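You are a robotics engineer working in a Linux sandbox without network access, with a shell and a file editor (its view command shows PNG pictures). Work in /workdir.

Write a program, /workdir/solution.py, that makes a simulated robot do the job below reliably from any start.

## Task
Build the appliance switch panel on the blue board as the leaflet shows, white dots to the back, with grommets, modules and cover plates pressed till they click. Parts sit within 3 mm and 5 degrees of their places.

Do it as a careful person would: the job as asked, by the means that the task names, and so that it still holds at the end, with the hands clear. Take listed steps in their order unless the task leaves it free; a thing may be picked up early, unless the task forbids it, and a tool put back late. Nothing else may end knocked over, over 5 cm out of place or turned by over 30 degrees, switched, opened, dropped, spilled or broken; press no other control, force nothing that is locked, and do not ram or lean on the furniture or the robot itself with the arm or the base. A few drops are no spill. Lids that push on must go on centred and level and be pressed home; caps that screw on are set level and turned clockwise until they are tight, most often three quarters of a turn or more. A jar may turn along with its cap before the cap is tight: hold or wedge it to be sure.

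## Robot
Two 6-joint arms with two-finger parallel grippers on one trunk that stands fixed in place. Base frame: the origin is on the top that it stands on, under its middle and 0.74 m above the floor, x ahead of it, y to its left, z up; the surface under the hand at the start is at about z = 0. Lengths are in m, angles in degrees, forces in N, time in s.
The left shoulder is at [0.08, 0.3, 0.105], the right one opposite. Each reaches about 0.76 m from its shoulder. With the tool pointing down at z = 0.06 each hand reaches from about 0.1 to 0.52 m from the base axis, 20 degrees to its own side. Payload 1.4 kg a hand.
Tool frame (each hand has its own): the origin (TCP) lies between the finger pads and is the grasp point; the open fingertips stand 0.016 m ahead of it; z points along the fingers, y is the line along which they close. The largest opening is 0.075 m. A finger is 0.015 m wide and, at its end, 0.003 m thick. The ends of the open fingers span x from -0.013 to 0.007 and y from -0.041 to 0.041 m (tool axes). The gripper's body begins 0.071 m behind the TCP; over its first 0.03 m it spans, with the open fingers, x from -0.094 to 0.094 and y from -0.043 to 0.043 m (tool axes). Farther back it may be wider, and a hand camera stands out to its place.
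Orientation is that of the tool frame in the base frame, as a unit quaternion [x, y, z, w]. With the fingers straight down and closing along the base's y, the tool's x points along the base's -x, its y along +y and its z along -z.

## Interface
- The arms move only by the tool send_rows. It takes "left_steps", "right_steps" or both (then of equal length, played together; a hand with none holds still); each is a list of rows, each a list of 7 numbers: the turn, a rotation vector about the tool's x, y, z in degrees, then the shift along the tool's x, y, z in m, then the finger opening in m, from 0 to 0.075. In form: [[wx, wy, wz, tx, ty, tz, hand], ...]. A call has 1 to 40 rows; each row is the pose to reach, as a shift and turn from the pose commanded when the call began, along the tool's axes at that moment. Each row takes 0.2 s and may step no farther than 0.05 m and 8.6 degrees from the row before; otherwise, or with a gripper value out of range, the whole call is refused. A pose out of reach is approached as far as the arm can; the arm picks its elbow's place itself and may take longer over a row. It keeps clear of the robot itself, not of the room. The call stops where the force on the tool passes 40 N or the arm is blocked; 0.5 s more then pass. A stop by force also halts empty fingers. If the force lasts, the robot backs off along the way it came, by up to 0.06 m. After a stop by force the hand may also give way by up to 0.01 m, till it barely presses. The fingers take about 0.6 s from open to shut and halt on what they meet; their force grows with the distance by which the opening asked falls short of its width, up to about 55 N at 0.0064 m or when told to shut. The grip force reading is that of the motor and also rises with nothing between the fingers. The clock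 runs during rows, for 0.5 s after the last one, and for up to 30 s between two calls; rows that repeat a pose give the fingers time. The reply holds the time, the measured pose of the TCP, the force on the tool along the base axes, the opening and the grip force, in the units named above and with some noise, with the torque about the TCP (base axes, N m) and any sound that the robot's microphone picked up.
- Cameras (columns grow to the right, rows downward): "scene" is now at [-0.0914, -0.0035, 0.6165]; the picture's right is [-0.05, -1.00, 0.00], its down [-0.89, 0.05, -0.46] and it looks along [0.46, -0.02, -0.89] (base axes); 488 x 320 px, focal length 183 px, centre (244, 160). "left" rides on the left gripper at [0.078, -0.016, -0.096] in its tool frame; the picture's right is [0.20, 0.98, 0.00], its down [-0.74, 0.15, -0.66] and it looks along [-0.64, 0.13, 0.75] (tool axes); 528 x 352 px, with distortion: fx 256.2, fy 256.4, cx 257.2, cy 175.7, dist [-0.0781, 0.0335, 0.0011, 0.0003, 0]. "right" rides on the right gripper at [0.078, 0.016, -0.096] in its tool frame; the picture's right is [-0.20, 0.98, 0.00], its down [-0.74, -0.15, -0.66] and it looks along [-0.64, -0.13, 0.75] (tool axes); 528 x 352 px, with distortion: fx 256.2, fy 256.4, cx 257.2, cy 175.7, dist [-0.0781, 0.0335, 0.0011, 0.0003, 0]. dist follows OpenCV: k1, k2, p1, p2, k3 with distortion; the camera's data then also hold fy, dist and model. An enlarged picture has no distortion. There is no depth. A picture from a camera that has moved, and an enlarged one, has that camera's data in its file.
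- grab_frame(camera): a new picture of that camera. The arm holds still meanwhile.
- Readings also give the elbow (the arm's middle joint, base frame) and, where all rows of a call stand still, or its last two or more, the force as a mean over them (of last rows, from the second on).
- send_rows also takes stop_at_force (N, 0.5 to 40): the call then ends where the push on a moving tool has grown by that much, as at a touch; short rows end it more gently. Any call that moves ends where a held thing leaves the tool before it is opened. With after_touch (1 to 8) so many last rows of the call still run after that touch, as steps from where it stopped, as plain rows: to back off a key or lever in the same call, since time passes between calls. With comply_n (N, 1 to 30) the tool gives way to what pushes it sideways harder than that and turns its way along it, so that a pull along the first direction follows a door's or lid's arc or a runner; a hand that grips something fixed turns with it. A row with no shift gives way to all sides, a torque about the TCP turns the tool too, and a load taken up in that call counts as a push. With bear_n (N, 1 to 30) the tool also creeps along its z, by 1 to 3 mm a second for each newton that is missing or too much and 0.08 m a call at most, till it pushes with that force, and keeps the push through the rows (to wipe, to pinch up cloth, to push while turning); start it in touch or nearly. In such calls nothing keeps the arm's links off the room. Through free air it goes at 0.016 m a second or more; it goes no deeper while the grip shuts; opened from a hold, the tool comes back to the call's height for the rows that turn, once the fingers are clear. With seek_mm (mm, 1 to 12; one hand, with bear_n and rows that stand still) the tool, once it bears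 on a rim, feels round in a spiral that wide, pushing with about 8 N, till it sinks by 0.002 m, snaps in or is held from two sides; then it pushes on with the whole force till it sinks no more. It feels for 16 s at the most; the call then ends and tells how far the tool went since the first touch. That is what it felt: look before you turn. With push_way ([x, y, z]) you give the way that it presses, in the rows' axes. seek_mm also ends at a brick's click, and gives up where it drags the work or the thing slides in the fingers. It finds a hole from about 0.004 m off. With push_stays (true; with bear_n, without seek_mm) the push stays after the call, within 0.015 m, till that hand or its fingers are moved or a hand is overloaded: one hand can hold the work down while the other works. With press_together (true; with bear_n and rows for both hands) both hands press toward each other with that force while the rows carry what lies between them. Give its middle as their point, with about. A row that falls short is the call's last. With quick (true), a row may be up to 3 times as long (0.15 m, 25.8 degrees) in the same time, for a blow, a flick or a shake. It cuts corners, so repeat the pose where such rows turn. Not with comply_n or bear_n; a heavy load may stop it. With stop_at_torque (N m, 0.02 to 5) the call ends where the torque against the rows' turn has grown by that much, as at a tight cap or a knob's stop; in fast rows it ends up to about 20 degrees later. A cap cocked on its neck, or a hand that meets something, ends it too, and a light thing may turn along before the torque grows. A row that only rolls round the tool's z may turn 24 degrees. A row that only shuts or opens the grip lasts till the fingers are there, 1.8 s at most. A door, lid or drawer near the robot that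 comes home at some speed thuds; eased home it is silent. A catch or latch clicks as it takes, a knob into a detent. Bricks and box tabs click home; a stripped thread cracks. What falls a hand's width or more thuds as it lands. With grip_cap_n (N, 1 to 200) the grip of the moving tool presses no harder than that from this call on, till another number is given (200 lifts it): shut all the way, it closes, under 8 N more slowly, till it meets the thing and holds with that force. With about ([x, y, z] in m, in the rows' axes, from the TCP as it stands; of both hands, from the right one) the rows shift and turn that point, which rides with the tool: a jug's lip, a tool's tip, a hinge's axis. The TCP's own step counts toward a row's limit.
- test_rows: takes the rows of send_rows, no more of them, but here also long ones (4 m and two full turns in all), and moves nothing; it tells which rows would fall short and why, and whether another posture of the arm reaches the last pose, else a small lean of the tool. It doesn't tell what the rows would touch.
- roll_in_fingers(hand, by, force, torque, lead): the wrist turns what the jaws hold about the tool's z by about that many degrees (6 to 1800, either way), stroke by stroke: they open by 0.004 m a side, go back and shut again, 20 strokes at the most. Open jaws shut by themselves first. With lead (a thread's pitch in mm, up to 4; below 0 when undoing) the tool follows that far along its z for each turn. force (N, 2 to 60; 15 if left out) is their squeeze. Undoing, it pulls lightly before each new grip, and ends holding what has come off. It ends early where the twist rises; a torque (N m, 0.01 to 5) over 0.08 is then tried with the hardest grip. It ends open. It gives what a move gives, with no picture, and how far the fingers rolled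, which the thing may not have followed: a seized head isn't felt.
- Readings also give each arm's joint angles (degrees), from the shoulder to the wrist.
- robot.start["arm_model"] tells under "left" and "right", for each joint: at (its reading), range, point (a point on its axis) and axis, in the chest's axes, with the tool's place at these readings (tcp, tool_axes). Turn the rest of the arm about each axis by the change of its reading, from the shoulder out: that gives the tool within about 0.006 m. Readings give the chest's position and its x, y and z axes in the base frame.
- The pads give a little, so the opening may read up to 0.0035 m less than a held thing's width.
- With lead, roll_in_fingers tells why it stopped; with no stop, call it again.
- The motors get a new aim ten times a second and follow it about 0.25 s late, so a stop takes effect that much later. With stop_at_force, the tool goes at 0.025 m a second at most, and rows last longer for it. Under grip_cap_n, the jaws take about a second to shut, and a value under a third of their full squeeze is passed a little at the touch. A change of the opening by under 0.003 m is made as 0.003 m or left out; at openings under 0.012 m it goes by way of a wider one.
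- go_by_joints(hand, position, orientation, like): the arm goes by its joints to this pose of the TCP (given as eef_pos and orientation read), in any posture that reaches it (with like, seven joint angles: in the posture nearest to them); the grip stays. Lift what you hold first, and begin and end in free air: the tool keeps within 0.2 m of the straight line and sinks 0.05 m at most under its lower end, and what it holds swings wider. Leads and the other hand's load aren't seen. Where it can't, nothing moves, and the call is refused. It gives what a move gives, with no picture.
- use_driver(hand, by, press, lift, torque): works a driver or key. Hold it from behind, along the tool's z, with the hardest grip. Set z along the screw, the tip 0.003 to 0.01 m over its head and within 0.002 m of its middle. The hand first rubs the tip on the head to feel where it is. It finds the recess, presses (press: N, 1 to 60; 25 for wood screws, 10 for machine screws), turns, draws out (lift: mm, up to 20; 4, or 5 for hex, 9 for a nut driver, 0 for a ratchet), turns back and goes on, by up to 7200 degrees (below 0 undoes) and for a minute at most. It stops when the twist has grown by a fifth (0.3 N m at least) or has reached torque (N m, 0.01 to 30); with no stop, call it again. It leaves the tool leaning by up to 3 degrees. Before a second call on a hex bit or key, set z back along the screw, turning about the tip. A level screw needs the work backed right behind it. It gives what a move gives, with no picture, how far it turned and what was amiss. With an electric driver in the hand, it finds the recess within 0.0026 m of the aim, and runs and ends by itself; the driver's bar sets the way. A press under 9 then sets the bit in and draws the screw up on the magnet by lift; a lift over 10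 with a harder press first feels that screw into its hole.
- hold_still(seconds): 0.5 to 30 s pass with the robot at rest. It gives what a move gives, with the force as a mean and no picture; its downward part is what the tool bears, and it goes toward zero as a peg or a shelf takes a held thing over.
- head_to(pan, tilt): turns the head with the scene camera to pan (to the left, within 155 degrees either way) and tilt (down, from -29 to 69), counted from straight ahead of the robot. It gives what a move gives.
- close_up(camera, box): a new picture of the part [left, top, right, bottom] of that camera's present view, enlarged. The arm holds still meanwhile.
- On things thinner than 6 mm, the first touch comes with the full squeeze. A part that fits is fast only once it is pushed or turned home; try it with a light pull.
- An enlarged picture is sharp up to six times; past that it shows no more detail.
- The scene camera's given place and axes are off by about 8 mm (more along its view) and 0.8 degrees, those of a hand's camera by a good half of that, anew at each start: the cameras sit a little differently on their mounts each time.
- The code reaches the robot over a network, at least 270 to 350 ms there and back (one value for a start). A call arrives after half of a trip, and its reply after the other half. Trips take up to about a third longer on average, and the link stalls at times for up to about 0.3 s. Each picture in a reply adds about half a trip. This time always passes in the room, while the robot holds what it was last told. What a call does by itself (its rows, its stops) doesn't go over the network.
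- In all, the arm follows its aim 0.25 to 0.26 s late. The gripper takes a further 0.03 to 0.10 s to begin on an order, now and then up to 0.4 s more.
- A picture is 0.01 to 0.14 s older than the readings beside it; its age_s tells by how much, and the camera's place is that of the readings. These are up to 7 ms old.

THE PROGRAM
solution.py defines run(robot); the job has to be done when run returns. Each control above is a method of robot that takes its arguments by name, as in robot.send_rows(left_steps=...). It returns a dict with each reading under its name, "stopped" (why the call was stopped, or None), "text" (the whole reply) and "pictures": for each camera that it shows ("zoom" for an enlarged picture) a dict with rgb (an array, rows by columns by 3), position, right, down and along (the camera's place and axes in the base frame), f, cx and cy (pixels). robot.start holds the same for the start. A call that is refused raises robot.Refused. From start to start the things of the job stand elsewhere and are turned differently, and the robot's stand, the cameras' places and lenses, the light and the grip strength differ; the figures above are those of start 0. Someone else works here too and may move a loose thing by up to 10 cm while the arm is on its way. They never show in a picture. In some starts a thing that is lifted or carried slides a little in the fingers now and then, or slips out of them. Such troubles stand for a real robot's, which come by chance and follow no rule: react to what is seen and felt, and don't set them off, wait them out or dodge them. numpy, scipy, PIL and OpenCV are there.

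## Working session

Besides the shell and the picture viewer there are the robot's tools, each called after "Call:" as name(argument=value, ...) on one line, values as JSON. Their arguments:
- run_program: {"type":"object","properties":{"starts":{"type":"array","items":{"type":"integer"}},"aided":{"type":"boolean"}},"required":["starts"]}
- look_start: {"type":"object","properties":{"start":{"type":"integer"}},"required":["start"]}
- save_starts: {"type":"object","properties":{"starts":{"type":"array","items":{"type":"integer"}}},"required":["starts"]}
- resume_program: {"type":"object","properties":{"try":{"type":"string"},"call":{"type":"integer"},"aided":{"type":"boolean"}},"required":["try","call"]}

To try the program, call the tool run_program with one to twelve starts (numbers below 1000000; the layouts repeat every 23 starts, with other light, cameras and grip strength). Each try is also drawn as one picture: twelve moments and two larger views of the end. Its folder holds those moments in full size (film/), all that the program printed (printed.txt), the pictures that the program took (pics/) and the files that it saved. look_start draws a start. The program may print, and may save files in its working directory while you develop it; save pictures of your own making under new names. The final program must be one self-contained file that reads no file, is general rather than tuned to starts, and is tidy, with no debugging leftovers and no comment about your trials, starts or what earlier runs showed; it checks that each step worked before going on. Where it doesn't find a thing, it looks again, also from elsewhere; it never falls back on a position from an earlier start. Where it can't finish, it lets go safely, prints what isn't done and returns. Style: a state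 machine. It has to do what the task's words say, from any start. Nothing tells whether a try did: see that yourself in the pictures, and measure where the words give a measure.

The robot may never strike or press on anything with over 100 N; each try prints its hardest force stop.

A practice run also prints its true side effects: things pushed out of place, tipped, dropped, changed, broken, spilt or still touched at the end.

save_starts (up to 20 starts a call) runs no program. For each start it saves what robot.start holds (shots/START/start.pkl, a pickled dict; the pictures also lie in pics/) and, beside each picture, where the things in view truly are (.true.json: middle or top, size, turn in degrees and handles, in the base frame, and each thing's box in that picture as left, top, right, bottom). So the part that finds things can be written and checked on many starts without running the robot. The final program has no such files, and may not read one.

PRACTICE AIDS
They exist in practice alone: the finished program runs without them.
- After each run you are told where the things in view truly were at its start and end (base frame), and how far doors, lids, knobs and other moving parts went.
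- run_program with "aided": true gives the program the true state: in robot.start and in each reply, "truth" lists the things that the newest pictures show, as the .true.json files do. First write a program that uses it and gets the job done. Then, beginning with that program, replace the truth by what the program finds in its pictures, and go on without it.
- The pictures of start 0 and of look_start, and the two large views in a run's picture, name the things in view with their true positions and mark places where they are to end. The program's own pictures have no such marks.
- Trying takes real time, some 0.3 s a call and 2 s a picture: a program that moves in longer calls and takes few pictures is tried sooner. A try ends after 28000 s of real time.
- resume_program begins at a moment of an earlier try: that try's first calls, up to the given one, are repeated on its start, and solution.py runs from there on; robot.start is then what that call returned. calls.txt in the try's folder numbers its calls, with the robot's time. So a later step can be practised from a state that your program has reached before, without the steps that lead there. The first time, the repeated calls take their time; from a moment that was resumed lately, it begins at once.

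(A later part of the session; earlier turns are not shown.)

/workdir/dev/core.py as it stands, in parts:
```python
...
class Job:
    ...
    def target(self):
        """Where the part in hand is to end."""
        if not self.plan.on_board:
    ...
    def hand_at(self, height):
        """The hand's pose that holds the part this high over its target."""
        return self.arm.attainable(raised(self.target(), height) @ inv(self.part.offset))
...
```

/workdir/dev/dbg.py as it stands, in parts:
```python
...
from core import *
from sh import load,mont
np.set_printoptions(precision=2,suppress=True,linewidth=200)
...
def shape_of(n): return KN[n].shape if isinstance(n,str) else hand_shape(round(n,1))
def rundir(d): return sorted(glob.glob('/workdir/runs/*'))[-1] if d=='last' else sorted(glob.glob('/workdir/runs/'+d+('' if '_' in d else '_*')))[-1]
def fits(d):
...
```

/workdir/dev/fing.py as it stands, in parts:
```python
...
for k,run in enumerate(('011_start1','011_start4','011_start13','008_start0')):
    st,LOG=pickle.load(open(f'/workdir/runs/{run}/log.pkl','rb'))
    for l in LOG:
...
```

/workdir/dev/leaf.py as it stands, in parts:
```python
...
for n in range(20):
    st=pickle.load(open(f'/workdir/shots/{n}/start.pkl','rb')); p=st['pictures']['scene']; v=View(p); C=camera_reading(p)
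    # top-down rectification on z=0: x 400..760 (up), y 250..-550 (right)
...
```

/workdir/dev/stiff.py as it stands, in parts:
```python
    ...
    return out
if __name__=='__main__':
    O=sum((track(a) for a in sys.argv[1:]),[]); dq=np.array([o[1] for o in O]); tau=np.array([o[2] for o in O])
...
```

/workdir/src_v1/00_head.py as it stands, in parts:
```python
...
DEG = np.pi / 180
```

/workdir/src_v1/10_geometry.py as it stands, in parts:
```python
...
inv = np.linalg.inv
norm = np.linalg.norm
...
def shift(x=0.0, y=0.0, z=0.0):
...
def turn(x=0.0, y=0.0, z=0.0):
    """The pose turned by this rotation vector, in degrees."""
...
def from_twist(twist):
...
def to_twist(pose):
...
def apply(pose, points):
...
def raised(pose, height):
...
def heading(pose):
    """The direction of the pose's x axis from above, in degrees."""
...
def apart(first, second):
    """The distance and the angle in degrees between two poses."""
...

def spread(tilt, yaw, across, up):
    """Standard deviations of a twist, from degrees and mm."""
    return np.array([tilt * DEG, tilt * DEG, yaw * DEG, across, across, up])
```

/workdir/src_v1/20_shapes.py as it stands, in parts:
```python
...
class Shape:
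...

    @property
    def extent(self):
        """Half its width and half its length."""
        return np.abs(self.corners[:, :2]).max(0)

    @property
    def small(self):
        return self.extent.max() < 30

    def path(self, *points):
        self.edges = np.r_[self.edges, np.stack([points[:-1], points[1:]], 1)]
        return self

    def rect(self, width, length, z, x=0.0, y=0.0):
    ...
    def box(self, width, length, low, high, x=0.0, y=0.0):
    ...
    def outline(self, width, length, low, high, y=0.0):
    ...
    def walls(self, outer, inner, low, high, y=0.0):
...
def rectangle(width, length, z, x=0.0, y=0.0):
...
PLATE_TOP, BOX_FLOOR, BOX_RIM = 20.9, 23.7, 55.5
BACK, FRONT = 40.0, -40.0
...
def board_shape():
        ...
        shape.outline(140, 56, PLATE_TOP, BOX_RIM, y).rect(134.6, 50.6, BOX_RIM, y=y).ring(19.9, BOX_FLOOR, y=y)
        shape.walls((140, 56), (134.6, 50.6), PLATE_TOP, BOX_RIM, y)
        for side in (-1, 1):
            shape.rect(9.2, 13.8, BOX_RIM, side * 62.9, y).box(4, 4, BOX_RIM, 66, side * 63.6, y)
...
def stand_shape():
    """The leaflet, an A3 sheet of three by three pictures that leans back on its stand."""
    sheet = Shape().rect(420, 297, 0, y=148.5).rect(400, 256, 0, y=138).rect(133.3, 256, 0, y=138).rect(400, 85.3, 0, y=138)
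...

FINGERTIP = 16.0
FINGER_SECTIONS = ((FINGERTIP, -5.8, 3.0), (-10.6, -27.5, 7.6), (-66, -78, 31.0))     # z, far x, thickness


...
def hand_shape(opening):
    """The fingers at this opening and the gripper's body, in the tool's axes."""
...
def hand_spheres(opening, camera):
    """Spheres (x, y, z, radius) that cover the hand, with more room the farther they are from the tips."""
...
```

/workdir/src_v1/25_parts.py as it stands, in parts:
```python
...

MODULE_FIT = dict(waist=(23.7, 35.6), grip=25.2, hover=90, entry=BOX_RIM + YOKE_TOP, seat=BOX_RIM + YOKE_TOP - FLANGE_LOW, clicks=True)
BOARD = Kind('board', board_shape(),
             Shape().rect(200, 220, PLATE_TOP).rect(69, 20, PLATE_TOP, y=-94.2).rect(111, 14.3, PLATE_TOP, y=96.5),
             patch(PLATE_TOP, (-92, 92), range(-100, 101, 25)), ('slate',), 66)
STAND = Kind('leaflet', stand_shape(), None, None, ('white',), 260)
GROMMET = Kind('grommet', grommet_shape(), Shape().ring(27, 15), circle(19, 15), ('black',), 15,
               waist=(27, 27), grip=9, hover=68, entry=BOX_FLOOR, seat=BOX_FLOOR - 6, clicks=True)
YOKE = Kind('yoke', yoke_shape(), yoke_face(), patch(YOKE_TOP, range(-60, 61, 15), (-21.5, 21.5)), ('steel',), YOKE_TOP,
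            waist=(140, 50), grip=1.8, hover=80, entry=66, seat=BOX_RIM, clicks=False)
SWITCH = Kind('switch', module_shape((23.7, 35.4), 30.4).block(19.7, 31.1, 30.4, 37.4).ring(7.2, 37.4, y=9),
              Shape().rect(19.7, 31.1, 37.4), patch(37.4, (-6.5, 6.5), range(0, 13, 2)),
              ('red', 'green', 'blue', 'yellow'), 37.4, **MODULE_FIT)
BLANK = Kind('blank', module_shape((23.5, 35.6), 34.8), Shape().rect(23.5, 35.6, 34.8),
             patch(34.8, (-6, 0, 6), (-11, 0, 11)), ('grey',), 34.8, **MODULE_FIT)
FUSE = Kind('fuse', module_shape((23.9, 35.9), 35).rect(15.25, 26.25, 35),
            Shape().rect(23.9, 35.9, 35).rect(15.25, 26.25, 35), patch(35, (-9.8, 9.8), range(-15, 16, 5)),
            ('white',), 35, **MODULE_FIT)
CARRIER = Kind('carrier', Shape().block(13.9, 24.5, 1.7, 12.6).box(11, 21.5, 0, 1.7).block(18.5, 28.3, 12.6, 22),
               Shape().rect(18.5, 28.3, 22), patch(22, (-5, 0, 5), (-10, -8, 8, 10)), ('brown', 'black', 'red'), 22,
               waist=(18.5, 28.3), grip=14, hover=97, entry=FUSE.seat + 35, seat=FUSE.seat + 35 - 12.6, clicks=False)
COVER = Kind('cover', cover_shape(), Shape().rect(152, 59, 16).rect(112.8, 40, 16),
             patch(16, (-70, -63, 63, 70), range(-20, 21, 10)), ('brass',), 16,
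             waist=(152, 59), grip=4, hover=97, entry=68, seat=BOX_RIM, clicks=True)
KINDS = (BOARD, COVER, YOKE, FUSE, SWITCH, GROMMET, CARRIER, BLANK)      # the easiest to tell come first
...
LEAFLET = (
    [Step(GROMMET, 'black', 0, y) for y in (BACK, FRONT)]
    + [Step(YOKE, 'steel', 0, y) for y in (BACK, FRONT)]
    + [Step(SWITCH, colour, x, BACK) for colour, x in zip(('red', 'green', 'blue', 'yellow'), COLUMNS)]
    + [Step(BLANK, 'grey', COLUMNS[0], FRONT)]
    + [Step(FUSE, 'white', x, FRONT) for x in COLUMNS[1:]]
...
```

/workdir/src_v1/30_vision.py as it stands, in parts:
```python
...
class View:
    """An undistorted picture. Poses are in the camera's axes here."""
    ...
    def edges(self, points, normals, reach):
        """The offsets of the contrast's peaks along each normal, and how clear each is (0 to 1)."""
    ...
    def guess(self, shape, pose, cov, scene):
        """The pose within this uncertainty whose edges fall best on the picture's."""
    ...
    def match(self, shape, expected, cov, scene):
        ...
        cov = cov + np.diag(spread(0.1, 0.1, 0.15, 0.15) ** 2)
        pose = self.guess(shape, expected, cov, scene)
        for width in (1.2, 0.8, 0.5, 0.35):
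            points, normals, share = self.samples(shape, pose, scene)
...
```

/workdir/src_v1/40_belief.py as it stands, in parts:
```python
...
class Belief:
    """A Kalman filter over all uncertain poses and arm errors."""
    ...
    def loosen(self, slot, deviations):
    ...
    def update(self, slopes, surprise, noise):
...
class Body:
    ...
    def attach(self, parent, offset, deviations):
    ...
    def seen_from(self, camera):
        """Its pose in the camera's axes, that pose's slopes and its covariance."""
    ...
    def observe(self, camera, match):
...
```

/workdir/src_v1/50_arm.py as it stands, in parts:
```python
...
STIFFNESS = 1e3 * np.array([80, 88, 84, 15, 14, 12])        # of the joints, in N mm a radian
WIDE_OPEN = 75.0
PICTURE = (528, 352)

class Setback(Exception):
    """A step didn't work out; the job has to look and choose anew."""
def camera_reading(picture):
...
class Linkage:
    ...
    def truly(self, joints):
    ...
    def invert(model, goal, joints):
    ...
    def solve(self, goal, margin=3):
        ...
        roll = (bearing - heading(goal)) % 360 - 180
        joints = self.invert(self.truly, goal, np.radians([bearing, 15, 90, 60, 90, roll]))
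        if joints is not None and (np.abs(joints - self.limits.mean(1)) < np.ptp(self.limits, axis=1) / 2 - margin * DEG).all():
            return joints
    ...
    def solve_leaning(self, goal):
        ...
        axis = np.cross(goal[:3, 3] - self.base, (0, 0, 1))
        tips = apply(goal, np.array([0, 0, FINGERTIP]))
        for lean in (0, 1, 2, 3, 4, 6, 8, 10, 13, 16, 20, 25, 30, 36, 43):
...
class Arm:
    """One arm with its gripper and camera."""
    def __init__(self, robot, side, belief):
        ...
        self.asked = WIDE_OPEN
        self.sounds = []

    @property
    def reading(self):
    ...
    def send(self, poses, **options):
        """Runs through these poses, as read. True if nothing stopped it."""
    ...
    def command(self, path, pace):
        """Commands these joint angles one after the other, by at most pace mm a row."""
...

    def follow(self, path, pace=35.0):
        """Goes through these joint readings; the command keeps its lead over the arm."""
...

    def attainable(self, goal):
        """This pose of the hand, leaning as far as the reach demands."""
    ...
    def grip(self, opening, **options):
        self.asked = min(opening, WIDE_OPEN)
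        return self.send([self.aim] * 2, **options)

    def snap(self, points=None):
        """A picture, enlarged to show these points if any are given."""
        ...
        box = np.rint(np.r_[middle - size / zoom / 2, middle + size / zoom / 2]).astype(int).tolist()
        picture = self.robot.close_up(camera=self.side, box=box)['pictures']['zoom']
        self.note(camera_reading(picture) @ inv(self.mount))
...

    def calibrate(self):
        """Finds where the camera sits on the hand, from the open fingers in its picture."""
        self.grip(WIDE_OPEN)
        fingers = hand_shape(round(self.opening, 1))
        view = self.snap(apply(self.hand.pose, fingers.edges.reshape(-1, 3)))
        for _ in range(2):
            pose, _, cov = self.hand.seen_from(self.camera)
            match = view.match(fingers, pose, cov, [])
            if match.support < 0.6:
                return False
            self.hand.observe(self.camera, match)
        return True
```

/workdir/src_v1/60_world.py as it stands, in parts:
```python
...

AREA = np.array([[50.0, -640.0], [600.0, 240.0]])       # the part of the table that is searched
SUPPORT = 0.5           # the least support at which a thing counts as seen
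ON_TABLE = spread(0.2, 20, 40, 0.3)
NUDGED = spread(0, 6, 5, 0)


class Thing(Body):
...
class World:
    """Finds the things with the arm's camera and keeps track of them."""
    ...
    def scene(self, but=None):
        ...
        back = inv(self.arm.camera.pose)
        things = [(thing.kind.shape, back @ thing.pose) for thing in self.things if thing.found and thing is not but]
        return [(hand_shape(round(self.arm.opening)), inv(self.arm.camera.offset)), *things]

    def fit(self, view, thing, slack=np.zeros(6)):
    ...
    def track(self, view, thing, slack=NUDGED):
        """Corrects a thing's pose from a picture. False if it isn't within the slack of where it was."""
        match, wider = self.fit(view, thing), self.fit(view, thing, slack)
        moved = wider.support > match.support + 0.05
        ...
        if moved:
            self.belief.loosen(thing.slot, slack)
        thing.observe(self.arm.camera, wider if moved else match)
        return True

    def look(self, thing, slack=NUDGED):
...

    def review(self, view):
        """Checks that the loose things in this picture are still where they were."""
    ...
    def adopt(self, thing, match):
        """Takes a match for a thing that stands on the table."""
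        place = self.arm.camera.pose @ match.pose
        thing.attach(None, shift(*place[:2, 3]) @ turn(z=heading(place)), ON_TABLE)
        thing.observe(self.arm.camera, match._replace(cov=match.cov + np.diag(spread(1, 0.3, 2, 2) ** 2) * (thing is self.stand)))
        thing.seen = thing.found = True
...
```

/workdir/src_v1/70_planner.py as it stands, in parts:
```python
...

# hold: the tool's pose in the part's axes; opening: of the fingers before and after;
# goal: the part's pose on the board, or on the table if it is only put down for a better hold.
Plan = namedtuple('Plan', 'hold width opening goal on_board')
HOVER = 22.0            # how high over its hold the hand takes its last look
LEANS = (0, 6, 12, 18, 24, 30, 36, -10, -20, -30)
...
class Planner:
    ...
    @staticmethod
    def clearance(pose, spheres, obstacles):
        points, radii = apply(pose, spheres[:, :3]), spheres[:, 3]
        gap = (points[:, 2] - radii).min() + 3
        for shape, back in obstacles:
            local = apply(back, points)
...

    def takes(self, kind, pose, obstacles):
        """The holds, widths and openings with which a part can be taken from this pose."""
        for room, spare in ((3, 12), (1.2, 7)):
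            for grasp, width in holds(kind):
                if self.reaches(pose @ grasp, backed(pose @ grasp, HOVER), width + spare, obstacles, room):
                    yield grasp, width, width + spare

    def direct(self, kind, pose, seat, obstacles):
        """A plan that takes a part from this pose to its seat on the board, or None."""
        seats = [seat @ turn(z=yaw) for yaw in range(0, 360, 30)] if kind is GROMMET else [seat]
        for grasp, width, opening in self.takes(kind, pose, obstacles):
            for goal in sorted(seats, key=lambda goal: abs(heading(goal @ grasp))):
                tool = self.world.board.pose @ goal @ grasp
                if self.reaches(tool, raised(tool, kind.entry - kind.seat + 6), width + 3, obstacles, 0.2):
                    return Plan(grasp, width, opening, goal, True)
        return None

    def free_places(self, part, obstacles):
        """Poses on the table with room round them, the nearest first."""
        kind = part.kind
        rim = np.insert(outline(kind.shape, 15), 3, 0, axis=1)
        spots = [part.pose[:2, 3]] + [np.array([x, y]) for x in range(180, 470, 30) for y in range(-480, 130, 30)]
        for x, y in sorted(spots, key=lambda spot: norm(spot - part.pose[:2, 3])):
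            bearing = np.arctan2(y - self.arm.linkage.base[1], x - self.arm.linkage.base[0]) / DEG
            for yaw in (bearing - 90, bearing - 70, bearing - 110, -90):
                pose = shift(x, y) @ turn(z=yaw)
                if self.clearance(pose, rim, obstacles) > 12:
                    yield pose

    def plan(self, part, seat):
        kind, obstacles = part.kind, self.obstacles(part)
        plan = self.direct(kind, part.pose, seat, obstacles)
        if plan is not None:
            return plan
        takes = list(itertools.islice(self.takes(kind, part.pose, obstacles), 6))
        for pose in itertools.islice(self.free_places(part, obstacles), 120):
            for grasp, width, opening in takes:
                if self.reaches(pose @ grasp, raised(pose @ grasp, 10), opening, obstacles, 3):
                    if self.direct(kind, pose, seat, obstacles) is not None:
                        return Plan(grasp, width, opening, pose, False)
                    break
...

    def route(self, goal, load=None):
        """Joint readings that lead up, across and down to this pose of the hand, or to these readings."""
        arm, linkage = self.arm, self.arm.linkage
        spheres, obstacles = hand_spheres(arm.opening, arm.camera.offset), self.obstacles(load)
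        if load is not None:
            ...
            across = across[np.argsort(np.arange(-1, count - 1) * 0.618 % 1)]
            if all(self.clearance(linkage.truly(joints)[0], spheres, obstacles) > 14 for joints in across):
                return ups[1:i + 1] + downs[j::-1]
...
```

```bash
cd /workdir && python3 - <<'E'
import re
def sub(path,a,b):
    s=open(path).read(); assert s.count(a)==1,(path,a,s.count(a)); open(path,'w').write(s.replace(a,b))
# geometry
sub('src/10_geometry.py','''def spread(''','''def off(pose, goal):
    """The twist from the goal to the pose, along the base's axes."""
    return np.r_[Rotation.from_matrix(pose[:3, :3] @ goal[:3, :3].T).as_rotvec(), pose[:3, 3] - goal[:3, 3]]


def within(twist, limits):
    return (np.abs(twist) < limits).all()


def spread(''')
sub('src/10_geometry.py','"""Standard deviations of a twist, from degrees and mm."""','"""Limits or standard deviations for a twist, from degrees and mm."""')
# shapes
sub('src/20_shapes.py','''shape.walls((140, 56), (134.6, 50.6), PLATE_TOP, BOX_RIM, y)
''','''shape.walls((140, 56), (134.6, 50.6), PLATE_TOP, BOX_RIM, y).box(140, 56, PLATE_TOP, BOX_FLOOR, y=y)
''')
# parts
sub('src/25_parts.py','grip=25.2','grip=25.5'); sub('src/25_parts.py','grip=9,','grip=10,'); sub('src/25_parts.py','grip=1.8','grip=3')
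sub('src/25_parts.py','grip=14,','grip=15,'); sub('src/25_parts.py','grip=4,','grip=6,')
# vision
sub('src/30_vision.py','''        pose = self.guess(shape, expected, cov, scene)
''','''        pose = self.guess(shape, self.guess(shape, expected, cov, scene), cov / 12, scene)
''')
# arm
p='src/50_arm.py'
sub(p,'''WIDE_OPEN = 75.0
''','''TOUCH = 6.0                 # the upright force, in N, that tells of a touch
WIDE_OPEN = 75.0
''')
sub(p,'''        joints = self.invert(self.truly, goal, np.radians([bearing, 15, 90, 60, 90, roll]))
''','''        mirror = np.sign(self.axes[0, 2])
        joints = self.invert(self.truly, goal, np.radians([mirror * bearing, 15, 90, 60, 90, mirror * roll]))
''')
sub(p,'''        self.sounds = []

''','''        self.calibrated = False
        self.sounds = []

''')
sub(p,'''    @property
    def joints(self):
        return self.linkage.joints
''','''    @property
    def touching(self):
        return abs(self.reply[self.side + '_contact_force'][2]) > TOUCH

    @property
    def joints(self):
        return self.linkage.joints
''')
s=open(p).read()
a=s.index('    def follow(self'); b=s.index('    def attainable(')
s=s[:a]+'''    def travel(self, path, pace=35.0):
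        """Goes through these joint readings, in free air."""
        if not self.command(np.array(path) + self.linkage.play, pace):
            raise Setback(f'the arm was stopped on its way ({self.reply["stopped"]})')

    def push(self, force=0.0, point=np.zeros(3)):
        """Stays where it is and pushes straight down on a point; with no force, it lets up."""
        pose, slopes = self.linkage.truly(self.joints)
        down = -force * pose[2, :3]
        torques = slopes.T @ np.r_[np.cross(apply(inv(pose), point), down), down]
        return self.command([self.joints + torques / STIFFNESS] * 3, pace=4)

    def move(self, goal, pace=6.0):
        """Takes the hand straight to a pose nearby; the command keeps its lead over the arm."""
        start, ahead = self.hand.pose, inv(self.hand.offset)
        twist = to_twist(inv(start) @ goal)
        count = max(int(max(norm(twist[3:]) / pace, norm(twist[:3]) / (4 * DEG))) + 1, 3)
        path = [self.joints]
        for share in np.arange(1, count + 1) / count:
            path.append(self.linkage.invert(self.linkage.truly, start @ from_twist(share * twist) @ ahead, path[-1]))
            if path[-1] is None:
                raise Setback('the hand cannot reach its place')
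        return self.command(np.array(path[1:]) + self.lead + self.linkage.play, pace)

    def reach(self, goal, limits, pace=6.0):
        """Moves till the joints' friction leaves the hand within these limits. False if it meets something."""
        for _ in range(7):
            if within(off(self.hand.pose, goal), limits):
                break
            if not self.move(goal, pace) or self.touching and not within(off(self.hand.pose, goal), limits):
                return False
        return True

'''+s[b:]
s=s.replace('''        return self.send([self.aim] * 2, **options)
''','''        self.send([self.aim] * 5, **options)
''')
a=s.index('    def calibrate(')
s=s[:a]+'''    def calibrate(self):
        """Finds where the camera sits on the hand, from the open fingers in its picture."""
        self.grip(WIDE_OPEN)
        self.mount = inv(self.reading) @ camera_reading(self.robot.grab_frame(camera=self.side)['pictures'][self.side])
        fingers = hand_shape(round(self.opening, 1))
        view = self.snap(apply(self.hand.pose, fingers.edges.reshape(-1, 3)))
        for _ in range(2):
            pose, _, cov = self.hand.seen_from(self.camera)
            match = view.match(fingers, pose, cov, [])
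            self.calibrated = match.support > 0.6
            if self.calibrated:
                self.hand.observe(self.camera, match)
'''
open(p,'w').write(s)
# world
p='src/60_world.py'
sub(p,'[600.0, 240.0]','[600.0, 280.0]')
sub(p,'''NUDGED = spread(0, 6, 5, 0)
''','''NUDGED = spread(0, 6, 5, 0)
JOLTED = spread(0.5, 0.5, 1.5, 1.5)         # how far the hand may have moved unknown to its joints
''')
sub(p,'''    @property
    def corners(self):
        return apply(self.pose, self.kind.shape.corners)
''','''    @property
    def corners(self):
        return apply(self.pose, self.kind.shape.corners)

    @property
    def placed(self):
        """Whether its pose is known, and that of the thing it rides on."""
        return self.found and (not isinstance(self.parent, Thing) or self.parent.placed)

    def put_down(self, deviations):
        """Takes it as standing on the table, under where it is."""
        self.attach(None, shift(*self.pose[:2, 3]) @ turn(z=heading(self.pose)), deviations)
''')
sub(p,'for thing in self.things if thing.found and thing is not but]\n        return [(hand','for thing in self.things if thing.placed and thing is not but]\n        return [(hand')
sub(p,'self.fit(view, thing), self.fit(view, thing, slack)','self.fit(view, thing), self.fit(view, thing, slack + JOLTED)')
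sub(p,'''            self.belief.loosen(thing.slot, slack)
''','''            self.belief.loosen(thing.slot, slack)
            self.belief.loosen(self.arm.hand.slot, JOLTED)
''')
sub(p,'''        place = self.arm.camera.pose @ match.pose
        thing.attach(None, shift(*place[:2, 3]) @ turn(z=heading(place)), ON_TABLE)
''','''        thing.parent, thing.offset = None, self.arm.camera.pose @ match.pose
        thing.put_down(ON_TABLE)
''')
# planner
p='src/70_planner.py'
s=open(p).read()
a=s.index('    def takes('); b=s.index('    def route(')
s=s[:a]+'''    def takes(self, kind, pose, obstacles):
        """The grips with which a part can be taken from this pose."""
        for room, spare in ((3, 12), (1.2, 7), (0.2, 4)):
            for grasp, width in holds(kind):
                if self.reaches(pose @ grasp, backed(pose @ grasp, HOVER), width + spare, obstacles, room):
                    yield Grip(grasp, width, width + spare)

    def fitting(self, kind, grips, seat, obstacles):
        """A plan that puts a part home with one of these grips, or None."""
        seats = [seat @ turn(z=yaw) for yaw in range(0, 360, 30)] if kind is GROMMET else [seat]
        for grip in grips:
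            if -grip.hold[2, 2] > np.cos(21 * DEG) and apply(grip.hold, TIPS)[2] < kind.grip + 4:
                for goal in sorted(seats, key=lambda goal: abs(heading(goal @ grip.hold))):
                    tool = self.world.board.pose @ goal @ grip.hold
                    if self.reaches(tool, raised(tool, kind.entry - kind.seat + 6), grip.width + 3, obstacles, 0.2):
                        return Plan(grip, goal, True)
        return None

    def resting(self, part, grips, obstacles):
        """Plans that put a part down on the table with room round it, the nearest first."""
        rim = np.insert(outline(part.kind.shape, 15), 3, 0, axis=1)
        spots = [part.pose[:2, 3]] + [np.array([x, y]) for x in range(180, 470, 30) for y in range(-480, 130, 30)]
        for x, y in sorted(spots, key=lambda spot: norm(spot - part.pose[:2, 3])):
            for yaw in (-90, -70, -110, -50, -130):
                pose = shift(x, y) @ turn(z=yaw)
                if self.clearance(pose, rim, obstacles) > 12:
                    for grip in grips:
                        if self.reaches(pose @ grip.hold, raised(pose @ grip.hold, 10), grip.opening, obstacles, 1.2):
                            yield Plan(grip, pose, False)
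                            break

    def plan(self, part, grips, seat, fitter):
        """Puts a part home with one of these grips, or else down where the fitter's planner can take it on."""
        kind, obstacles = part.kind, self.obstacles(part)
        grips, spare = itertools.tee(grips)
        plan = self.fitting(kind, grips, seat, obstacles) if self.arm is fitter.arm and part.found else None
        if plan is not None:
            return plan
        for plan in itertools.islice(self.resting(part, list(itertools.islice(spare, 6)), obstacles), 60):
            if fitter.fitting(kind, fitter.takes(kind, plan.goal, obstacles), seat, obstacles) is not None:
                return plan
        return None

'''+s[b:]
s=s.replace('''# hold: the tool's pose in the part's axes; opening: of the fingers before and after;
# goal: the part's pose on the board, or on the table if it is only put down for a better hold.
Plan = namedtuple('Plan', 'hold width opening goal on_board')
''','''# hold: the tool's pose in the part's axes; width: of the part there; opening: of the fingers before and after.
Grip = namedtuple('Grip', 'hold width opening')
# goal: the part's pose on the board, or on the table if it is only put down for a better hold.
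Plan = namedtuple('Plan', 'grip goal on_board')
''')
s=s.replace('''    def clearance(pose, spheres, obstacles):
        points, radii = apply(pose, spheres[:, :3]), spheres[:, 3]
        gap = (points[:, 2] - radii).min() + 3
''','''    def clearance(pose, spheres, obstacles, floor=-3):
        points, radii = apply(pose, spheres[:, :3]), spheres[:, 3]
        gap = (points[:, 2] - radii).min() - floor
''')
s=s.replace("spheres, obstacles) > 14 for","spheres, obstacles, floor=30) > 14 for")
s=s.replace("hand_spheres(arm.opening, arm.camera.offset), self","hand_spheres(max(arm.opening, arm.asked), arm.camera.offset), self")
open(p,'w').write(s)
sub('src/20_shapes.py','FINGERTIP = 16.0\n','FINGERTIP = 16.0\nTIPS = np.array([0, 0, FINGERTIP])\n')
sub('src/50_arm.py','apply(goal, np.array([0, 0, FINGERTIP]))','apply(goal, TIPS)')
E
cat > src/80_job.py <<'E'
# ---------------------------------------------------------------- job

# Joint readings, in degrees, from which the hand camera looks down on the table.
LOOKOUTS = np.radians([(0, -10, 100, 70, 60, 90), (30, -10, 100, 70, 60, 90), (30, 15, 65, 80, 60, 90),
                       (-15, 5, 80, 78, 60, 90), (-40, -10, 100, 70, 60, 90), (-65, -20, 105, 80, 60, 90),
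                       (-15, -25, 110, 85, 120, -90), (15, 5, 80, 78, 120, -90)])
PARKED = np.radians((-50, -30, 110, 75, 90, 0))
TRIES = 12              # for each step of the leaflet
PRESSES = (6, 10, 14, 18, 22, 26, 30, 34, 37)       # N
DITHER = ((0, 0), (0, 0.7), (0, -0.7), (0.7, 0), (-0.7, 0))     # of the aim, after a part has jammed
IN_HAND, SLID, SEATED = spread(1.5, 2, 1.2, 1), spread(7, 4, 4, 4), spread(0.4, 0.7, 0.6, 0.4)
ROUGH, FINE, LINED_UP = spread(1.5, 1.5, 1.5, 4), spread(1, 1, 1, 0.8), spread(0.6, 0.6, 0.6, 1.8)
AS_PLANNED, HOME = spread(3, 4, 3, 1.8), spread(3.5, 3.5, 2.2, 1.8)


class State(Enum):
    PREPARE = auto()
    SEARCH = auto()
    CHOOSE = auto()
    SWAP = auto()
    APPROACH = auto()
    GRASP = auto()
    CARRY = auto()
    SET_DOWN = auto()
    ALIGN = auto()
    INSERT = auto()
    PRESS = auto()
    RELEASE = auto()
    CHECK = auto()
    RECOVER = auto()
    GIVE_UP = auto()
    FINISH = auto()
    END = auto()


AFTER_SETBACK = {State.GIVE_UP: State.FINISH, State.FINISH: State.END}      # all other states go on to RECOVER


class Job:
    """The state machine. Each state is a method that gives the next state or raises a Setback.

    The right arm, the fitter, builds the panel; the left one hands on what is out of its reach.
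    """

    def __init__(self, robot):
        self.robot, self.belief = robot, Belief()
        self.fitter, self.helper = (Arm(robot, side, self.belief) for side in ('right', 'left'))
        self.world = World(self.belief, self.fitter)
        self.board = self.world.board
        self.fitted = []        # the parts of the steps that are done
        self.part = self.plan = None
        self.tries = self.jams = 0

    def run(self, state=State.PREPARE):
        while state is not State.END:
            try:
                state = getattr(self, state.name.lower())()
            except (Setback, self.robot.Refused) as setback:
                print(f'{state.name}: {setback}')
                state = AFTER_SETBACK.get(state, State.RECOVER)
        for step in LEAFLET[len(self.fitted):]:
            print(f'Not done: the {step.colour} {step.kind.name} in the {"back" if step.y == BACK else "front"} box.')

    # What the states share.

    @property
    def arm(self):
        return self.world.arm

    @property
    def other_arm(self):
        return self.helper if self.arm is self.fitter else self.fitter

    @property
    def planner(self):
        return Planner(self.arm, self.world)

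    @property
    def step(self):
        return LEAFLET[len(self.fitted)]

    @property
    def load(self):
        """The part in hand, if any."""
        return self.part if self.part is not None and self.part.parent is self.arm.hand else None

    @property
    def present_grip(self):
        return self.plan.grip._replace(hold=inv(self.part.offset))

    @property
    def held_as_planned(self):
        return within(off(self.present_grip.hold, self.plan.grip.hold), AS_PLANNED)

    @property
    def clicked(self):
        return self.arm.sounds[-1:] in (['snap'], ['click'])

    @property
    def host(self):
        """What the part of this step fits into, and that thing's own seat on the board."""
        step = self.step
        for done, part in reversed(list(zip(LEAFLET, self.fitted))):
            if done.y == step.y and (done.kind is YOKE or step.kind is CARRIER and done.kind is FUSE and done.x == step.x):
                return part, seat_of(done)
        return self.board, np.eye(4)

    @property
    def target(self):
        """Where the part in hand is to end."""
        host, seat = self.host
        return host.pose @ inv(seat) @ self.plan.goal if self.plan.on_board else self.plan.goal

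    def hand_at(self, height):
        """The hand's pose that holds the part this high over its target."""
        place = raised(self.target, height) @ shift(*DITHER[self.jams % len(DITHER)])
        return self.arm.attainable(place @ inv(self.part.offset))

    def go(self, goal):
        self.arm.travel(self.planner.route(goal, self.load), pace=35 if self.load is None else 20)

    def rise(self, height):
        return self.arm.reach(self.arm.attainable(raised(self.arm.hand.pose, height)), ROUGH)

    def lookouts(self, things):
        """The lookouts, those first that face where these things were last seen."""
        def aside(lookout):
            back = inv(self.arm.linkage.truly(lookout)[0] @ self.arm.camera.offset)
            rays = [apply(back, thing.pose[:3, 3]) for thing in things if thing.seen]
            return min((-ray[2] / norm(ray) for ray in rays), default=0)
        return sorted(LOOKOUTS + np.radians([4, 3, -2, -2, 0, 6]) * np.sin(2 * self.tries), key=aside)

    def survey(self, lookout):
        self.go(lookout)
        if self.load is None:
            if not self.arm.calibrated:
                self.arm.calibrate()
            if self.arm.asked > 0:
                self.arm.grip(0)
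        self.world.discover()

    def watch(self):
        """Looks at the part and at its place, and gives its twist from there."""
        part, world, host = self.part, self.world, self.host[0]
        around = apply(self.target, rectangle(*2 * part.kind.shape.extent + 40, part.kind.entry - part.kind.seat))
        view = self.arm.snap(np.r_[part.corners, around])
        world.confirm(view, self.board)
        if host is not self.board:
            world.track(view, host, SEATED)
        world.confirm(view, part, SLID)
        return off(part.pose, self.target)

    # The states.

    def prepare(self):
        for arm, posture in ((self.helper, PARKED), (self.fitter, LOOKOUTS[0])):
            arm.travel([np.r_[arm.joints[0], posture[1:]], posture])
        return State.SEARCH

    def search(self):
        """Looks from one place after another till nothing is missing."""
        for lookout in self.lookouts(self.world.missing()):
            if all(thing is self.load for thing in self.world.missing()):
                break
            self.survey(lookout)
        return State.CHOOSE

    def choose(self):
        """Picks the part for the next step, the arm, the grip and where to take it."""
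        if len(self.fitted) == len(LEAFLET):
            return State.FINISH
        self.tries += 1
        if self.tries > TRIES:
            return State.GIVE_UP
        if not self.board.found:
            raise Setback('the board is not to be found')
        step, fitter = self.step, Planner(self.fitter, self.world)
        if self.load is not None:
            plan = self.planner.plan(self.part, [self.present_grip], seat_of(step), fitter)
            if plan is None:
                raise Setback(f'there is no place for the {self.part}')
            self.plan = plan
            return State.CARRY
        parts = [thing for thing in self.world.things if thing.found and thing not in self.fitted
                 and thing.kind is step.kind and thing.colour == step.colour]
        parts = [part for part in parts if part.parent is self.board] or parts
        for arm in (self.arm, self.other_arm):
            planner = Planner(arm, self.world)
            for part in sorted(parts, key=lambda part: norm(part.pose[:3, 3] - arm.linkage.base)):
                grips = planner.takes(part.kind, part.pose, planner.obstacles(part))
                plan = planner.plan(part, grips, seat_of(step), fitter)
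                if plan is not None:
                    self.part, self.plan = part, plan
                    return State.APPROACH if arm is self.arm else State.SWAP
        raise Setback(f'no {step.colour} {step.kind.name} is in reach')

    def swap(self):
        """Parks one arm and brings out the other."""
        self.go(PARKED)
        self.world.arm = self.other_arm
        self.survey(self.lookouts([self.part])[0])
        return State.SEARCH

    def approach(self):
        """Brings the open fingers round the part, looking at it on the way."""
        arm, part, grip = self.arm, self.part, self.plan.grip
        planned = part.pose
        arm.asked = grip.opening
        self.go(backed(planned @ grip.hold, HOVER + 20))
        for distance, limits in ((HOVER, ROUGH), (0, FINE), (0, FINE)):
            self.world.confirm(arm.snap(part.corners), part)
            if not within(off(part.pose, planned), spread(8, 8, 10, 10)):
                return State.CHOOSE
            if not arm.reach(backed(part.pose @ grip.hold, distance), limits):
                raise Setback(f'the fingers meet something at the {part}')
        return State.GRASP

    def grasp(self):
        """Shuts the fingers, lifts the part a little and sees how it is held."""
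        arm, part, grip = self.arm, self.part, self.plan.grip
        arm.grip(0, grip_cap_n=25 if part.kind is GROMMET else 200)
        if not -5 < arm.opening - grip.width < 7:
            arm.grip(grip.opening)
            raise Setback(f'the fingers have missed the {part}')
        offset = inv(arm.hand.pose) @ part.pose
        part.attach(arm.hand, shift(y=-offset[1, 3]) @ offset, IN_HAND)
        if not self.rise(10):
            raise Setback(f'the {part} does not come up')
        self.world.confirm(arm.snap(part.corners), part, SLID)
        return State.CARRY if self.held_as_planned else State.CHOOSE

    def carry(self):
        kind = self.part.kind
        self.go(self.hand_at(kind.hover - kind.seat if self.plan.on_board else 15))
        return State.ALIGN if self.plan.on_board else State.SET_DOWN

    def set_down(self):
        """Lowers the part on to the table and lets go of it."""
        arm, part = self.arm, self.part
        part.found = self.world.look(part, SLID)
        for height in (6, -1):
            if not arm.reach(self.hand_at(height), LINED_UP, pace=3):
                break
        arm.push()
        arm.grip(self.plan.grip.opening)
        part.put_down(spread(0.2, 3, 2, 0.3))
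        arm.reach(arm.attainable(backed(arm.hand.pose, HOVER)), ROUGH)
        return State.SEARCH if arm is self.fitter else State.SWAP

    def align(self):
        """Lines the part up, by sight, just over where it starts to fit."""
        kind = self.part.kind
        entry = kind.entry - kind.seat
        self.belief.loosen(self.board.slot, spread(0.05, 0.3, 0.7, 0.1))
        self.belief.loosen(self.part.slot, IN_HAND / 4)
        self.arm.sounds.clear()
        self.watch()
        for height, limits in ((entry + 12, ROUGH), (entry + 4, LINED_UP)):
            for _ in range(3):
                if not self.held_as_planned:
                    return State.CHOOSE
                if not self.arm.reach(self.hand_at(height), limits, pace=4):
                    raise Setback(f'the {self.part} does not get over its place')
                self.watch()
                if within(off(self.arm.hand.pose, self.hand_at(height)), 1.4 * limits):
                    break
        return State.INSERT

    def insert(self):
        """Lowers the part into its place till it rests there."""
        kind = self.part.kind
        entry = kind.entry - kind.seat
        for height in np.linspace(entry - 3, 0.5, int(entry / 8) + 2):
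            if not self.arm.reach(self.hand_at(height), spread(1.2, 1.2, 1, 2), pace=2):
                break
        self.arm.push(3, self.part.pose[:3, 3])
        if not within(self.watch(), spread(5, 5, 2.5, 4.5)):
            self.jams += 1
            raise Setback(f'the {self.part} has jammed')
        return State.PRESS if kind.clicks else State.RELEASE

    def press(self):
        """Presses harder and harder till the part clicks."""
        for force in PRESSES:
            if self.clicked or not self.arm.push(force, self.part.pose[:3, 3]):
                break
        return State.RELEASE

    def release(self):
        arm, part = self.arm, self.part
        place = inv(self.board.pose) @ part.pose
        arm.push()
        arm.grip(max(arm.opening + 1, self.plan.grip.width) + 4)
        part.attach(self.board, place, 2 * SEATED)
        self.belief.loosen(arm.hand.slot, JOLTED)
        self.rise(max(BOX_RIM - part.kind.seat, 0) + 14)
        return State.CHECK

    def check(self):
        """Sees that the part has stayed home. If not, it counts as loose and is taken again."""
        part = self.part
        if within(self.watch(), HOME) and (self.clicked or not part.kind.clicks):
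            self.fitted.append(part)
            self.tries = self.jams = 0
        else:
            print(f'CHECK: the {part} is not home')
        return State.CHOOSE

    def recover(self):
        """Lets up and finds out whether the part is still in hand."""
        self.tries += 1
        if self.tries > TRIES:
            return State.GIVE_UP
        self.arm.push()
        if self.load is not None and self.arm.opening < 0.6 * self.plan.grip.width:
            print(f'RECOVER: the {self.part} has slipped out')
            self.part.put_down(ON_TABLE)
            self.part.found = False
        return State.SWAP if self.arm is self.helper and self.load is None else State.SEARCH

    def give_up(self):
        """Puts down what is in hand."""
        if self.load is not None:
            planner = self.planner
            self.plan = next(planner.resting(self.part, [self.present_grip], planner.obstacles(self.part)), self.plan)
            self.carry()
            self.set_down()
        return State.FINISH

    def finish(self):
        self.go(PARKED)
        return State.END


def seat_of(step):
    return shift(step.x, step.y, step.kind.seat)


def run(robot):
    Job(robot).run()
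E
python3 - <<'E'
def sub(path,a,b):
    s=open(path).read(); assert s.count(a)==1,(path,a,s.count(a)); open(path,'w').write(s.replace(a,b))
sub('/workdir/src/60_world.py','''    def review(self, view):''','''    def confirm(self, view, thing, slack=NUDGED):
        """As track; if that fails it takes a second, wider picture, and then gives the thing up as lost."""
        thing.found = self.track(view, thing, slack) or self.track(self.arm.snap(), thing, 2 * slack)
        if not thing.found:
            raise Setback(f'the {thing} is not where it was')

    def review(self, view):''')
E
cat > dev/rec.py <<'E'
import pickle as _pk, time as _time, sys as _sys, io as _io, zlib as _zl, base64 as _b64
np.set_printoptions(precision=2,suppress=True,linewidth=200)
_U=np.r_[[1/DEG]*3,[1]*3]
_FITS=[]; _REC=[]
def _name(shape):
    for k in KINDS+(STAND,):
        if k.shape is shape: return k.name
    return float(2*abs(shape.corners[0,1]))
_vi,_vm=View.__init__,View.match
def _init(s,p):
    _vi(s,p); s.index=len(_REC[0].log)-1 if _REC else -1
def _match(s,shape,pose,cov,scene):
    r=_vm(s,shape,pose,cov,scene); f=_sys._getframe(1)
    _FITS.append(dict(i=s.index,by=f.f_code.co_name+'<'+f.f_back.f_code.co_name,shape=_name(shape),pose=pose,cov=cov,scene=[(_name(a),b) for a,b in scene],r=tuple(r)))
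    return r
View.__init__,View.match=_init,_match
def _slim(r): return {**r,'pictures':{c:{a:b for a,b in p.items() if a!='rgb'} for c,p in (r.get('pictures') or {}).items()}}
class Rec:
    """records every call"""
    def __init__(s,robot): s._r=robot; s.start=robot.start; s.log=[]; s.Refused=robot.Refused; s.tag=''; _REC[:]=[s]; _FITS.clear(); s.chk={}
    def __getattr__(s,n):
        def f(**k):
            r=getattr(s._r,n)(**k); s.log.append((n,k,_slim(r),s.tag))
            ex=[x for x in r.get('text','').split('\n') if x and not x.startswith(('left_','right_','chest','head','clock','left joints','right joints','stops so far'))]
            if ex and n not in('close_up','grab_frame','test_rows'): print('   >>',len(s.log)-1,' | '.join(ex)[:300])
            return r
        return f
    def save(s): _pk.dump((s.start,s.log),open('log.pkl','wb')); _pk.dump(_FITS,open('fits.pkl','wb')); _pk.dump(s.chk,open('chk.pkl','wb'))
def _dump(J):
    """the job's state, with classes, kinds and the robot by name"""
    G=globals(); names={id(v):k for k,v in G.items() if isinstance(v,(Kind,type,Shape)) and not k.startswith('_') and (not isinstance(v,type) or v.__module__==Job.__module__)}
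    class P(_pk.Pickler):
        def persistent_id(s,o):
            if o is J.robot: return 'robot'
            if isinstance(o,View): return ('view',o.focal,tuple(o.centre),tuple(o.size))
            return names.get(id(o))
    b=_io.BytesIO(); keep=[a.reply for a in(J.fitter,J.helper)]
    for a in(J.fitter,J.helper): a.reply={k:v for k,v in a.reply.items() if k not in('pictures','truth','arm_model')}
    P(b).dump({k:v for k,v in J.__dict__.items() if not callable(v) or k=='robot'})
    J.fitter.reply,J.helper.reply=keep
    return _zl.compress(b.getvalue(),1)
def _load(data,robot):
    class Un(_pk.Unpickler):
        def persistent_load(s,p):
            if p=='robot': return robot
            if isinstance(p,tuple):
                v=View.__new__(View); v.focal,v.centre,v.size=p[1],np.array(p[2]),np.array(p[3]); return v
            return globals()[p]
    J=Job.__new__(Job); J.__dict__.update(Un(_io.BytesIO(_zl.decompress(data))).load()); return J
def kind_of(n):
    for k,w in((BOARD,'mounting board'),(YOKE,'grid yoke'),(SWITCH,'switch module'),(CARRIER,'fuse carrier'),(FUSE,'fuse module'),(BLANK,'blank module'),(GROMMET,'cable grommet'),(COVER,'brass cover')):
        if w in n: return k
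E
cat > dev/trace.py <<'E'
_STOP=globals().get('_STOP',17); _RESUME=globals().get('_RESUME')
def _trace(J,robot):
    for st in State:
        n=st.name.lower()
        if hasattr(J,n):
            def w(f=getattr(J,n),n=n):
                robot.tag=n
                if n=='choose' and len(J.fitted)>=_STOP: return State.FINISH
                if n in('choose','recover','search'): robot.chk[len(robot.log),n]=_dump(J)
                x=''
                if n=='approach': g=J.plan.grip; x='%s at %s side %d lean %d%s%s'%(J.part,J.part.pose[:3,3].round(),heading(g.hold),np.degrees(np.arccos(-g.hold[2,2])),'' if J.plan.on_board else ' RELAY','' if J.arm is J.fitter else ' LEFT')
                if n=='carry': x='open %.1f in hand %s'%(J.arm.opening,off(J.present_grip.hold,J.plan.grip.hold)*_U)
                if n=='release': x='F %s'%J.arm.reply['right_contact_force']
                print('[%d t%.0f] %s %s'%(len(robot.log),J.arm.reply['clock'],n,x))
                r=f()
                if n=='search': print('   missing',[str(t) for t in J.world.missing()])
                return r
            setattr(J,n,w)
    def watch(f=J.watch):
        e=f(); s=[x['r'][3] for x in _FITS if x['i']==len(robot.log)-1][::2]
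        print('     %d'%(len(robot.log)-1),e*_U,'F',np.array(J.arm.reply['right_contact_force']),np.array(s)); return e
    J.watch=watch
def run(robot):
    robot=Rec(robot)
    try:
        if _RESUME: J=_load(_b64.b85decode(_RESUME[1]),robot); state=State[_RESUME[0].upper()]
        else: J=Job(robot); state=State.PREPARE
        _trace(J,robot); J.run(state); print('fitted',len(J.fitted),'calls',len(robot.log),'\n'+'.'*1500)
    finally: robot.save()
E
cat > dev/sh.py <<'E'
"""sh.py run cols scale [tags or indices or a:b] -> pics/m.png"""
import sys,pickle,glob,numpy as np,cv2
from PIL import Image
def rundir(d): return sorted(glob.glob('/workdir/runs/*'))[-1] if d=='last' else sorted(glob.glob('/workdir/runs/'+(d.replace(':','_start') if ':' in d else d if '_' in d else d+'_*')))[-1]
class Lazy(dict):
    def __missing__(s,k):
        assert k=='rgb'; return np.array(Image.open(s['file']))[...,:3]
def load(d):
    d=rundir(d); st,L=pickle.load(open(d+'/log.pkl','rb')); Z=[r for n,k,r,t in L if n=='close_up']
    fs=sorted(glob.glob(d+'/pics/*zoom.png'),key=lambda f:int(f.split('/')[-1].split('_')[0]))
    for r,f in zip(Z[::-1],fs[::-1]): r['pictures']['zoom']=Lazy(r['pictures']['zoom'],file=f)
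    return st,L
def mont(ims,cols,k=1,out='m'):
    w,h=int(528*k),int(352*k); M=np.zeros((h*((len(ims)+cols-1)//cols),w*cols,3),np.uint8)
    for i,m in enumerate(ims): M[i//cols*h:][:h,i%cols*w:][:,:w]=cv2.resize(m,(w,h),interpolation=cv2.INTER_AREA if m.shape[1]>w else cv2.INTER_CUBIC)
    Image.fromarray(M).save(f'/workdir/pics/{out}.png')
if __name__=='__main__':
    st,L=load(sys.argv[1]); sel=sys.argv[4:]; ims=[]
    for i,(n,k,r,tag) in enumerate(L):
        if n=='close_up' and(tag in sel or str(i) in sel or any(':' in s and int(s.split(':')[0])<=i<int(s.split(':')[1]) for s in sel)):
            m=r['pictures']['zoom']['rgb'].copy(); cv2.putText(m,str(i),(4,22),0,.7,(255,0,255),2); ims.append(m)
    mont(ims,int(sys.argv[2]),float(sys.argv[3])); print(len(ims))
E
sed -i '/^def rundir/d; s/from sh import load,mont/from sh import load,mont,rundir/' dev/dbg.py
cat > dev/lay.py <<'E'
from dbg import *
import json
from truth import kind_of
def layout(n):
    st=pickle.load(open(f'/workdir/shots/{n}/start.pkl','rb')); th={}
    for f in glob.glob(f'/workdir/shots/{n}/pics/*.true.json'):
        for t in json.load(open(f))['things']:
            k=kind_of(t['name'])
            if k: th[t['name'],tuple(t['centre'][:2])]=(k,t['name'].split()[0],shift(t['centre'][0]*1e3,t['centre'][1]*1e3)@turn(z=t['yaw']))
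    class R: start=st
    J=Job(R); W=J.world
    for k,c,T in th.values():
        t=[t for t in W.missing(k) if t.colour==c or len(k.colours)==1][0]; t.attach(None,T,np.zeros(6)); t.seen=t.found=True
    W.stand.attach(None,shift(W.board.pose[0,3]+225,W.board.pose[1,3]-20)@turn(z=-90),np.zeros(6)); W.stand.seen=W.stand.found=True
    return J
def descr(G):
    return 's%d l%d a%d'%(round(heading(G))%360,round(np.arctan2(-G[:3,2]@np.r_[G[:2,0]/norm(G[:2,0]),0],-G[2,2])/DEG),round(apply(G,TIPS)[0]))
if __name__=='__main__':
  for n in map(int,sys.argv[1:]):
    J=layout(n); W=J.world; out=[]; t0=time.time()
    for s in LEAFLET:
        C=[t for t in W.things if t not in J.fitted and t.kind is s.kind and t.colour==s.colour]; o=s.kind.name[:2]+':'; J.tries=0; J.part=C[0]
        if not any(t.found for t in C): C[0].attach(W.board,seat_of(s),np.zeros(6)); C[0].seen=C[0].found=True; J.fitted.append(C[0]); continue
        for _ in range(4):
            try: st=J.choose()
            except Setback as e: o+='NONE%s'%[np.r_[t.pose[:2,3],heading(t.pose)].round() for t in C if t.found]; J.part=[t for t in C if t.found][0]; break
            p=J.plan
            if p.on_board: o+=descr(p.grip.hold); break
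            o+='%s(%s %dmm %d°) '%('L' if st is State.SWAP else 'R',descr(p.grip.hold),*apart(J.part.pose,p.goal)); J.part.attach(None,p.goal,np.zeros(6))
        out.append(o); J.part.attach(W.board,seat_of(s),np.zeros(6)); J.fitted.append(J.part)
    print(n,'%.0fs'%(time.time()-t0),' | '.join(x for x in out if not x.endswith(':s0 l0 a0')).replace(' a0','').replace('s0 ',''),flush=True)
E
python3 dev/build.py rec.py opt.py trace.py && cd dev && (python3 lay.py 0 1 2 3 4 5 6 7 8 9 > /tmp/a.txt 2>&1 & python3 lay.py 10 11 12 13 14 15 16 17 18 19 > /tmp/b.txt 2>&1; wait; cat /tmp/a.txt /tmp/b.txt | cut -c1-330)
```

```text
0 17s yo:l6 | ca:l-10 | ca:l-10 | co:l18 | co:R(l36 a25 46mm 20°) l18 a50
1 23s fu:s180 l0 | ca:l-10 | ca:l-20 | co:l12 | co:L(l0 62mm 22°) l18 a50
2 11s yo:l6 | fu:l-10 | ca:s180 l-10 | ca:s180 l0 | co:l12 | co:R(l36 a25 44mm 33°) l18 a50
3 8s yo:l-10 | sw:s270 l0 | sw:s180 l6 | co:l12 | co:R(l36 0mm 45°) l18 a50
4 5s sw:s180 l0 | fu:l-10 | ca:s270 l0 | co:l18 | co:R(l36 0mm 40°) l18 a25
5 11s gr:s120 l0 | gr:s150 l0 | sw:s180 l0 | sw:s180 l0 | co:l12 | co:L(l-20 a50 68mm 1°) l12 a50
6 13s sw:R(s180 l0 0mm 24°) l0 | ca:l-10 | co:l18 | co:L(l0 0mm 36°) l18 a50
7 6s yo:l6 | fu:l-10 | ca:l-10 | ca:s270 l0 | co:l12 | co:R(l36 0mm 43°) l18 a50
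8 5s yo:l6 | ca:s270 l0 | co:l12 | co:R(l36 0mm 40°) l18 a25
9 4s gr:s120 l0 | yo:l6 | sw:s180 l0 | fu:s180 l0 | co:l18 | co:L(l-10 87mm 2°) l18 a50
10 1s gr:s120 l0 | yo:l6 | sw:s180 l0 | ca:l-10 | ca:s180 l-20 | co:l18 | co:l18 a50
11 1s gr:s120 l0 | co:l12 | co:l18 a25
12 2s yo:l12 | ca:s270 l0 | co:l18 | co:l18 a25
13 8s gr:s120 l0 | yo:l6 | ca:l-10 | co:l12 | co:NONE[array([ 563.,   65., -103.])]
14 4s gr:s60 l0 | yo:l6 | sw:s180 l-10 | ca:R(l-20 0mm 25°) s270 l0 | ca:s180 l0 | co:l18 | co:s180 l-20 a50
15 8s yo:l6 | ca:s270 l-10 | ca:l-20 | co:l12 | co:R(l36 0mm 20°) l18 a50
16 10s yo:l6 | sw:s180 l-10 | ca:s270 l0 | co:l18 | co:R(l36 34mm 16°) l18 a50
17 11s yo:l12 | sw:l6 | ca:s270 l0 | co:R(l36 a25 217mm 19°) l6 | co:L(s180 l0 0mm 21°) s180 l-20 a25
18 12s yo:l6 | sw:s180 l0 | ca:s270 l0 | ca:l-10 | co:R(l24 0mm 23°) l18 a25 | co:R(l36 0mm 35°) l18 a50
19 0s sw:s180 l0 | fu:s180 l0 | ca:s180 l0 | co:l6 | co:s180 l-10
```

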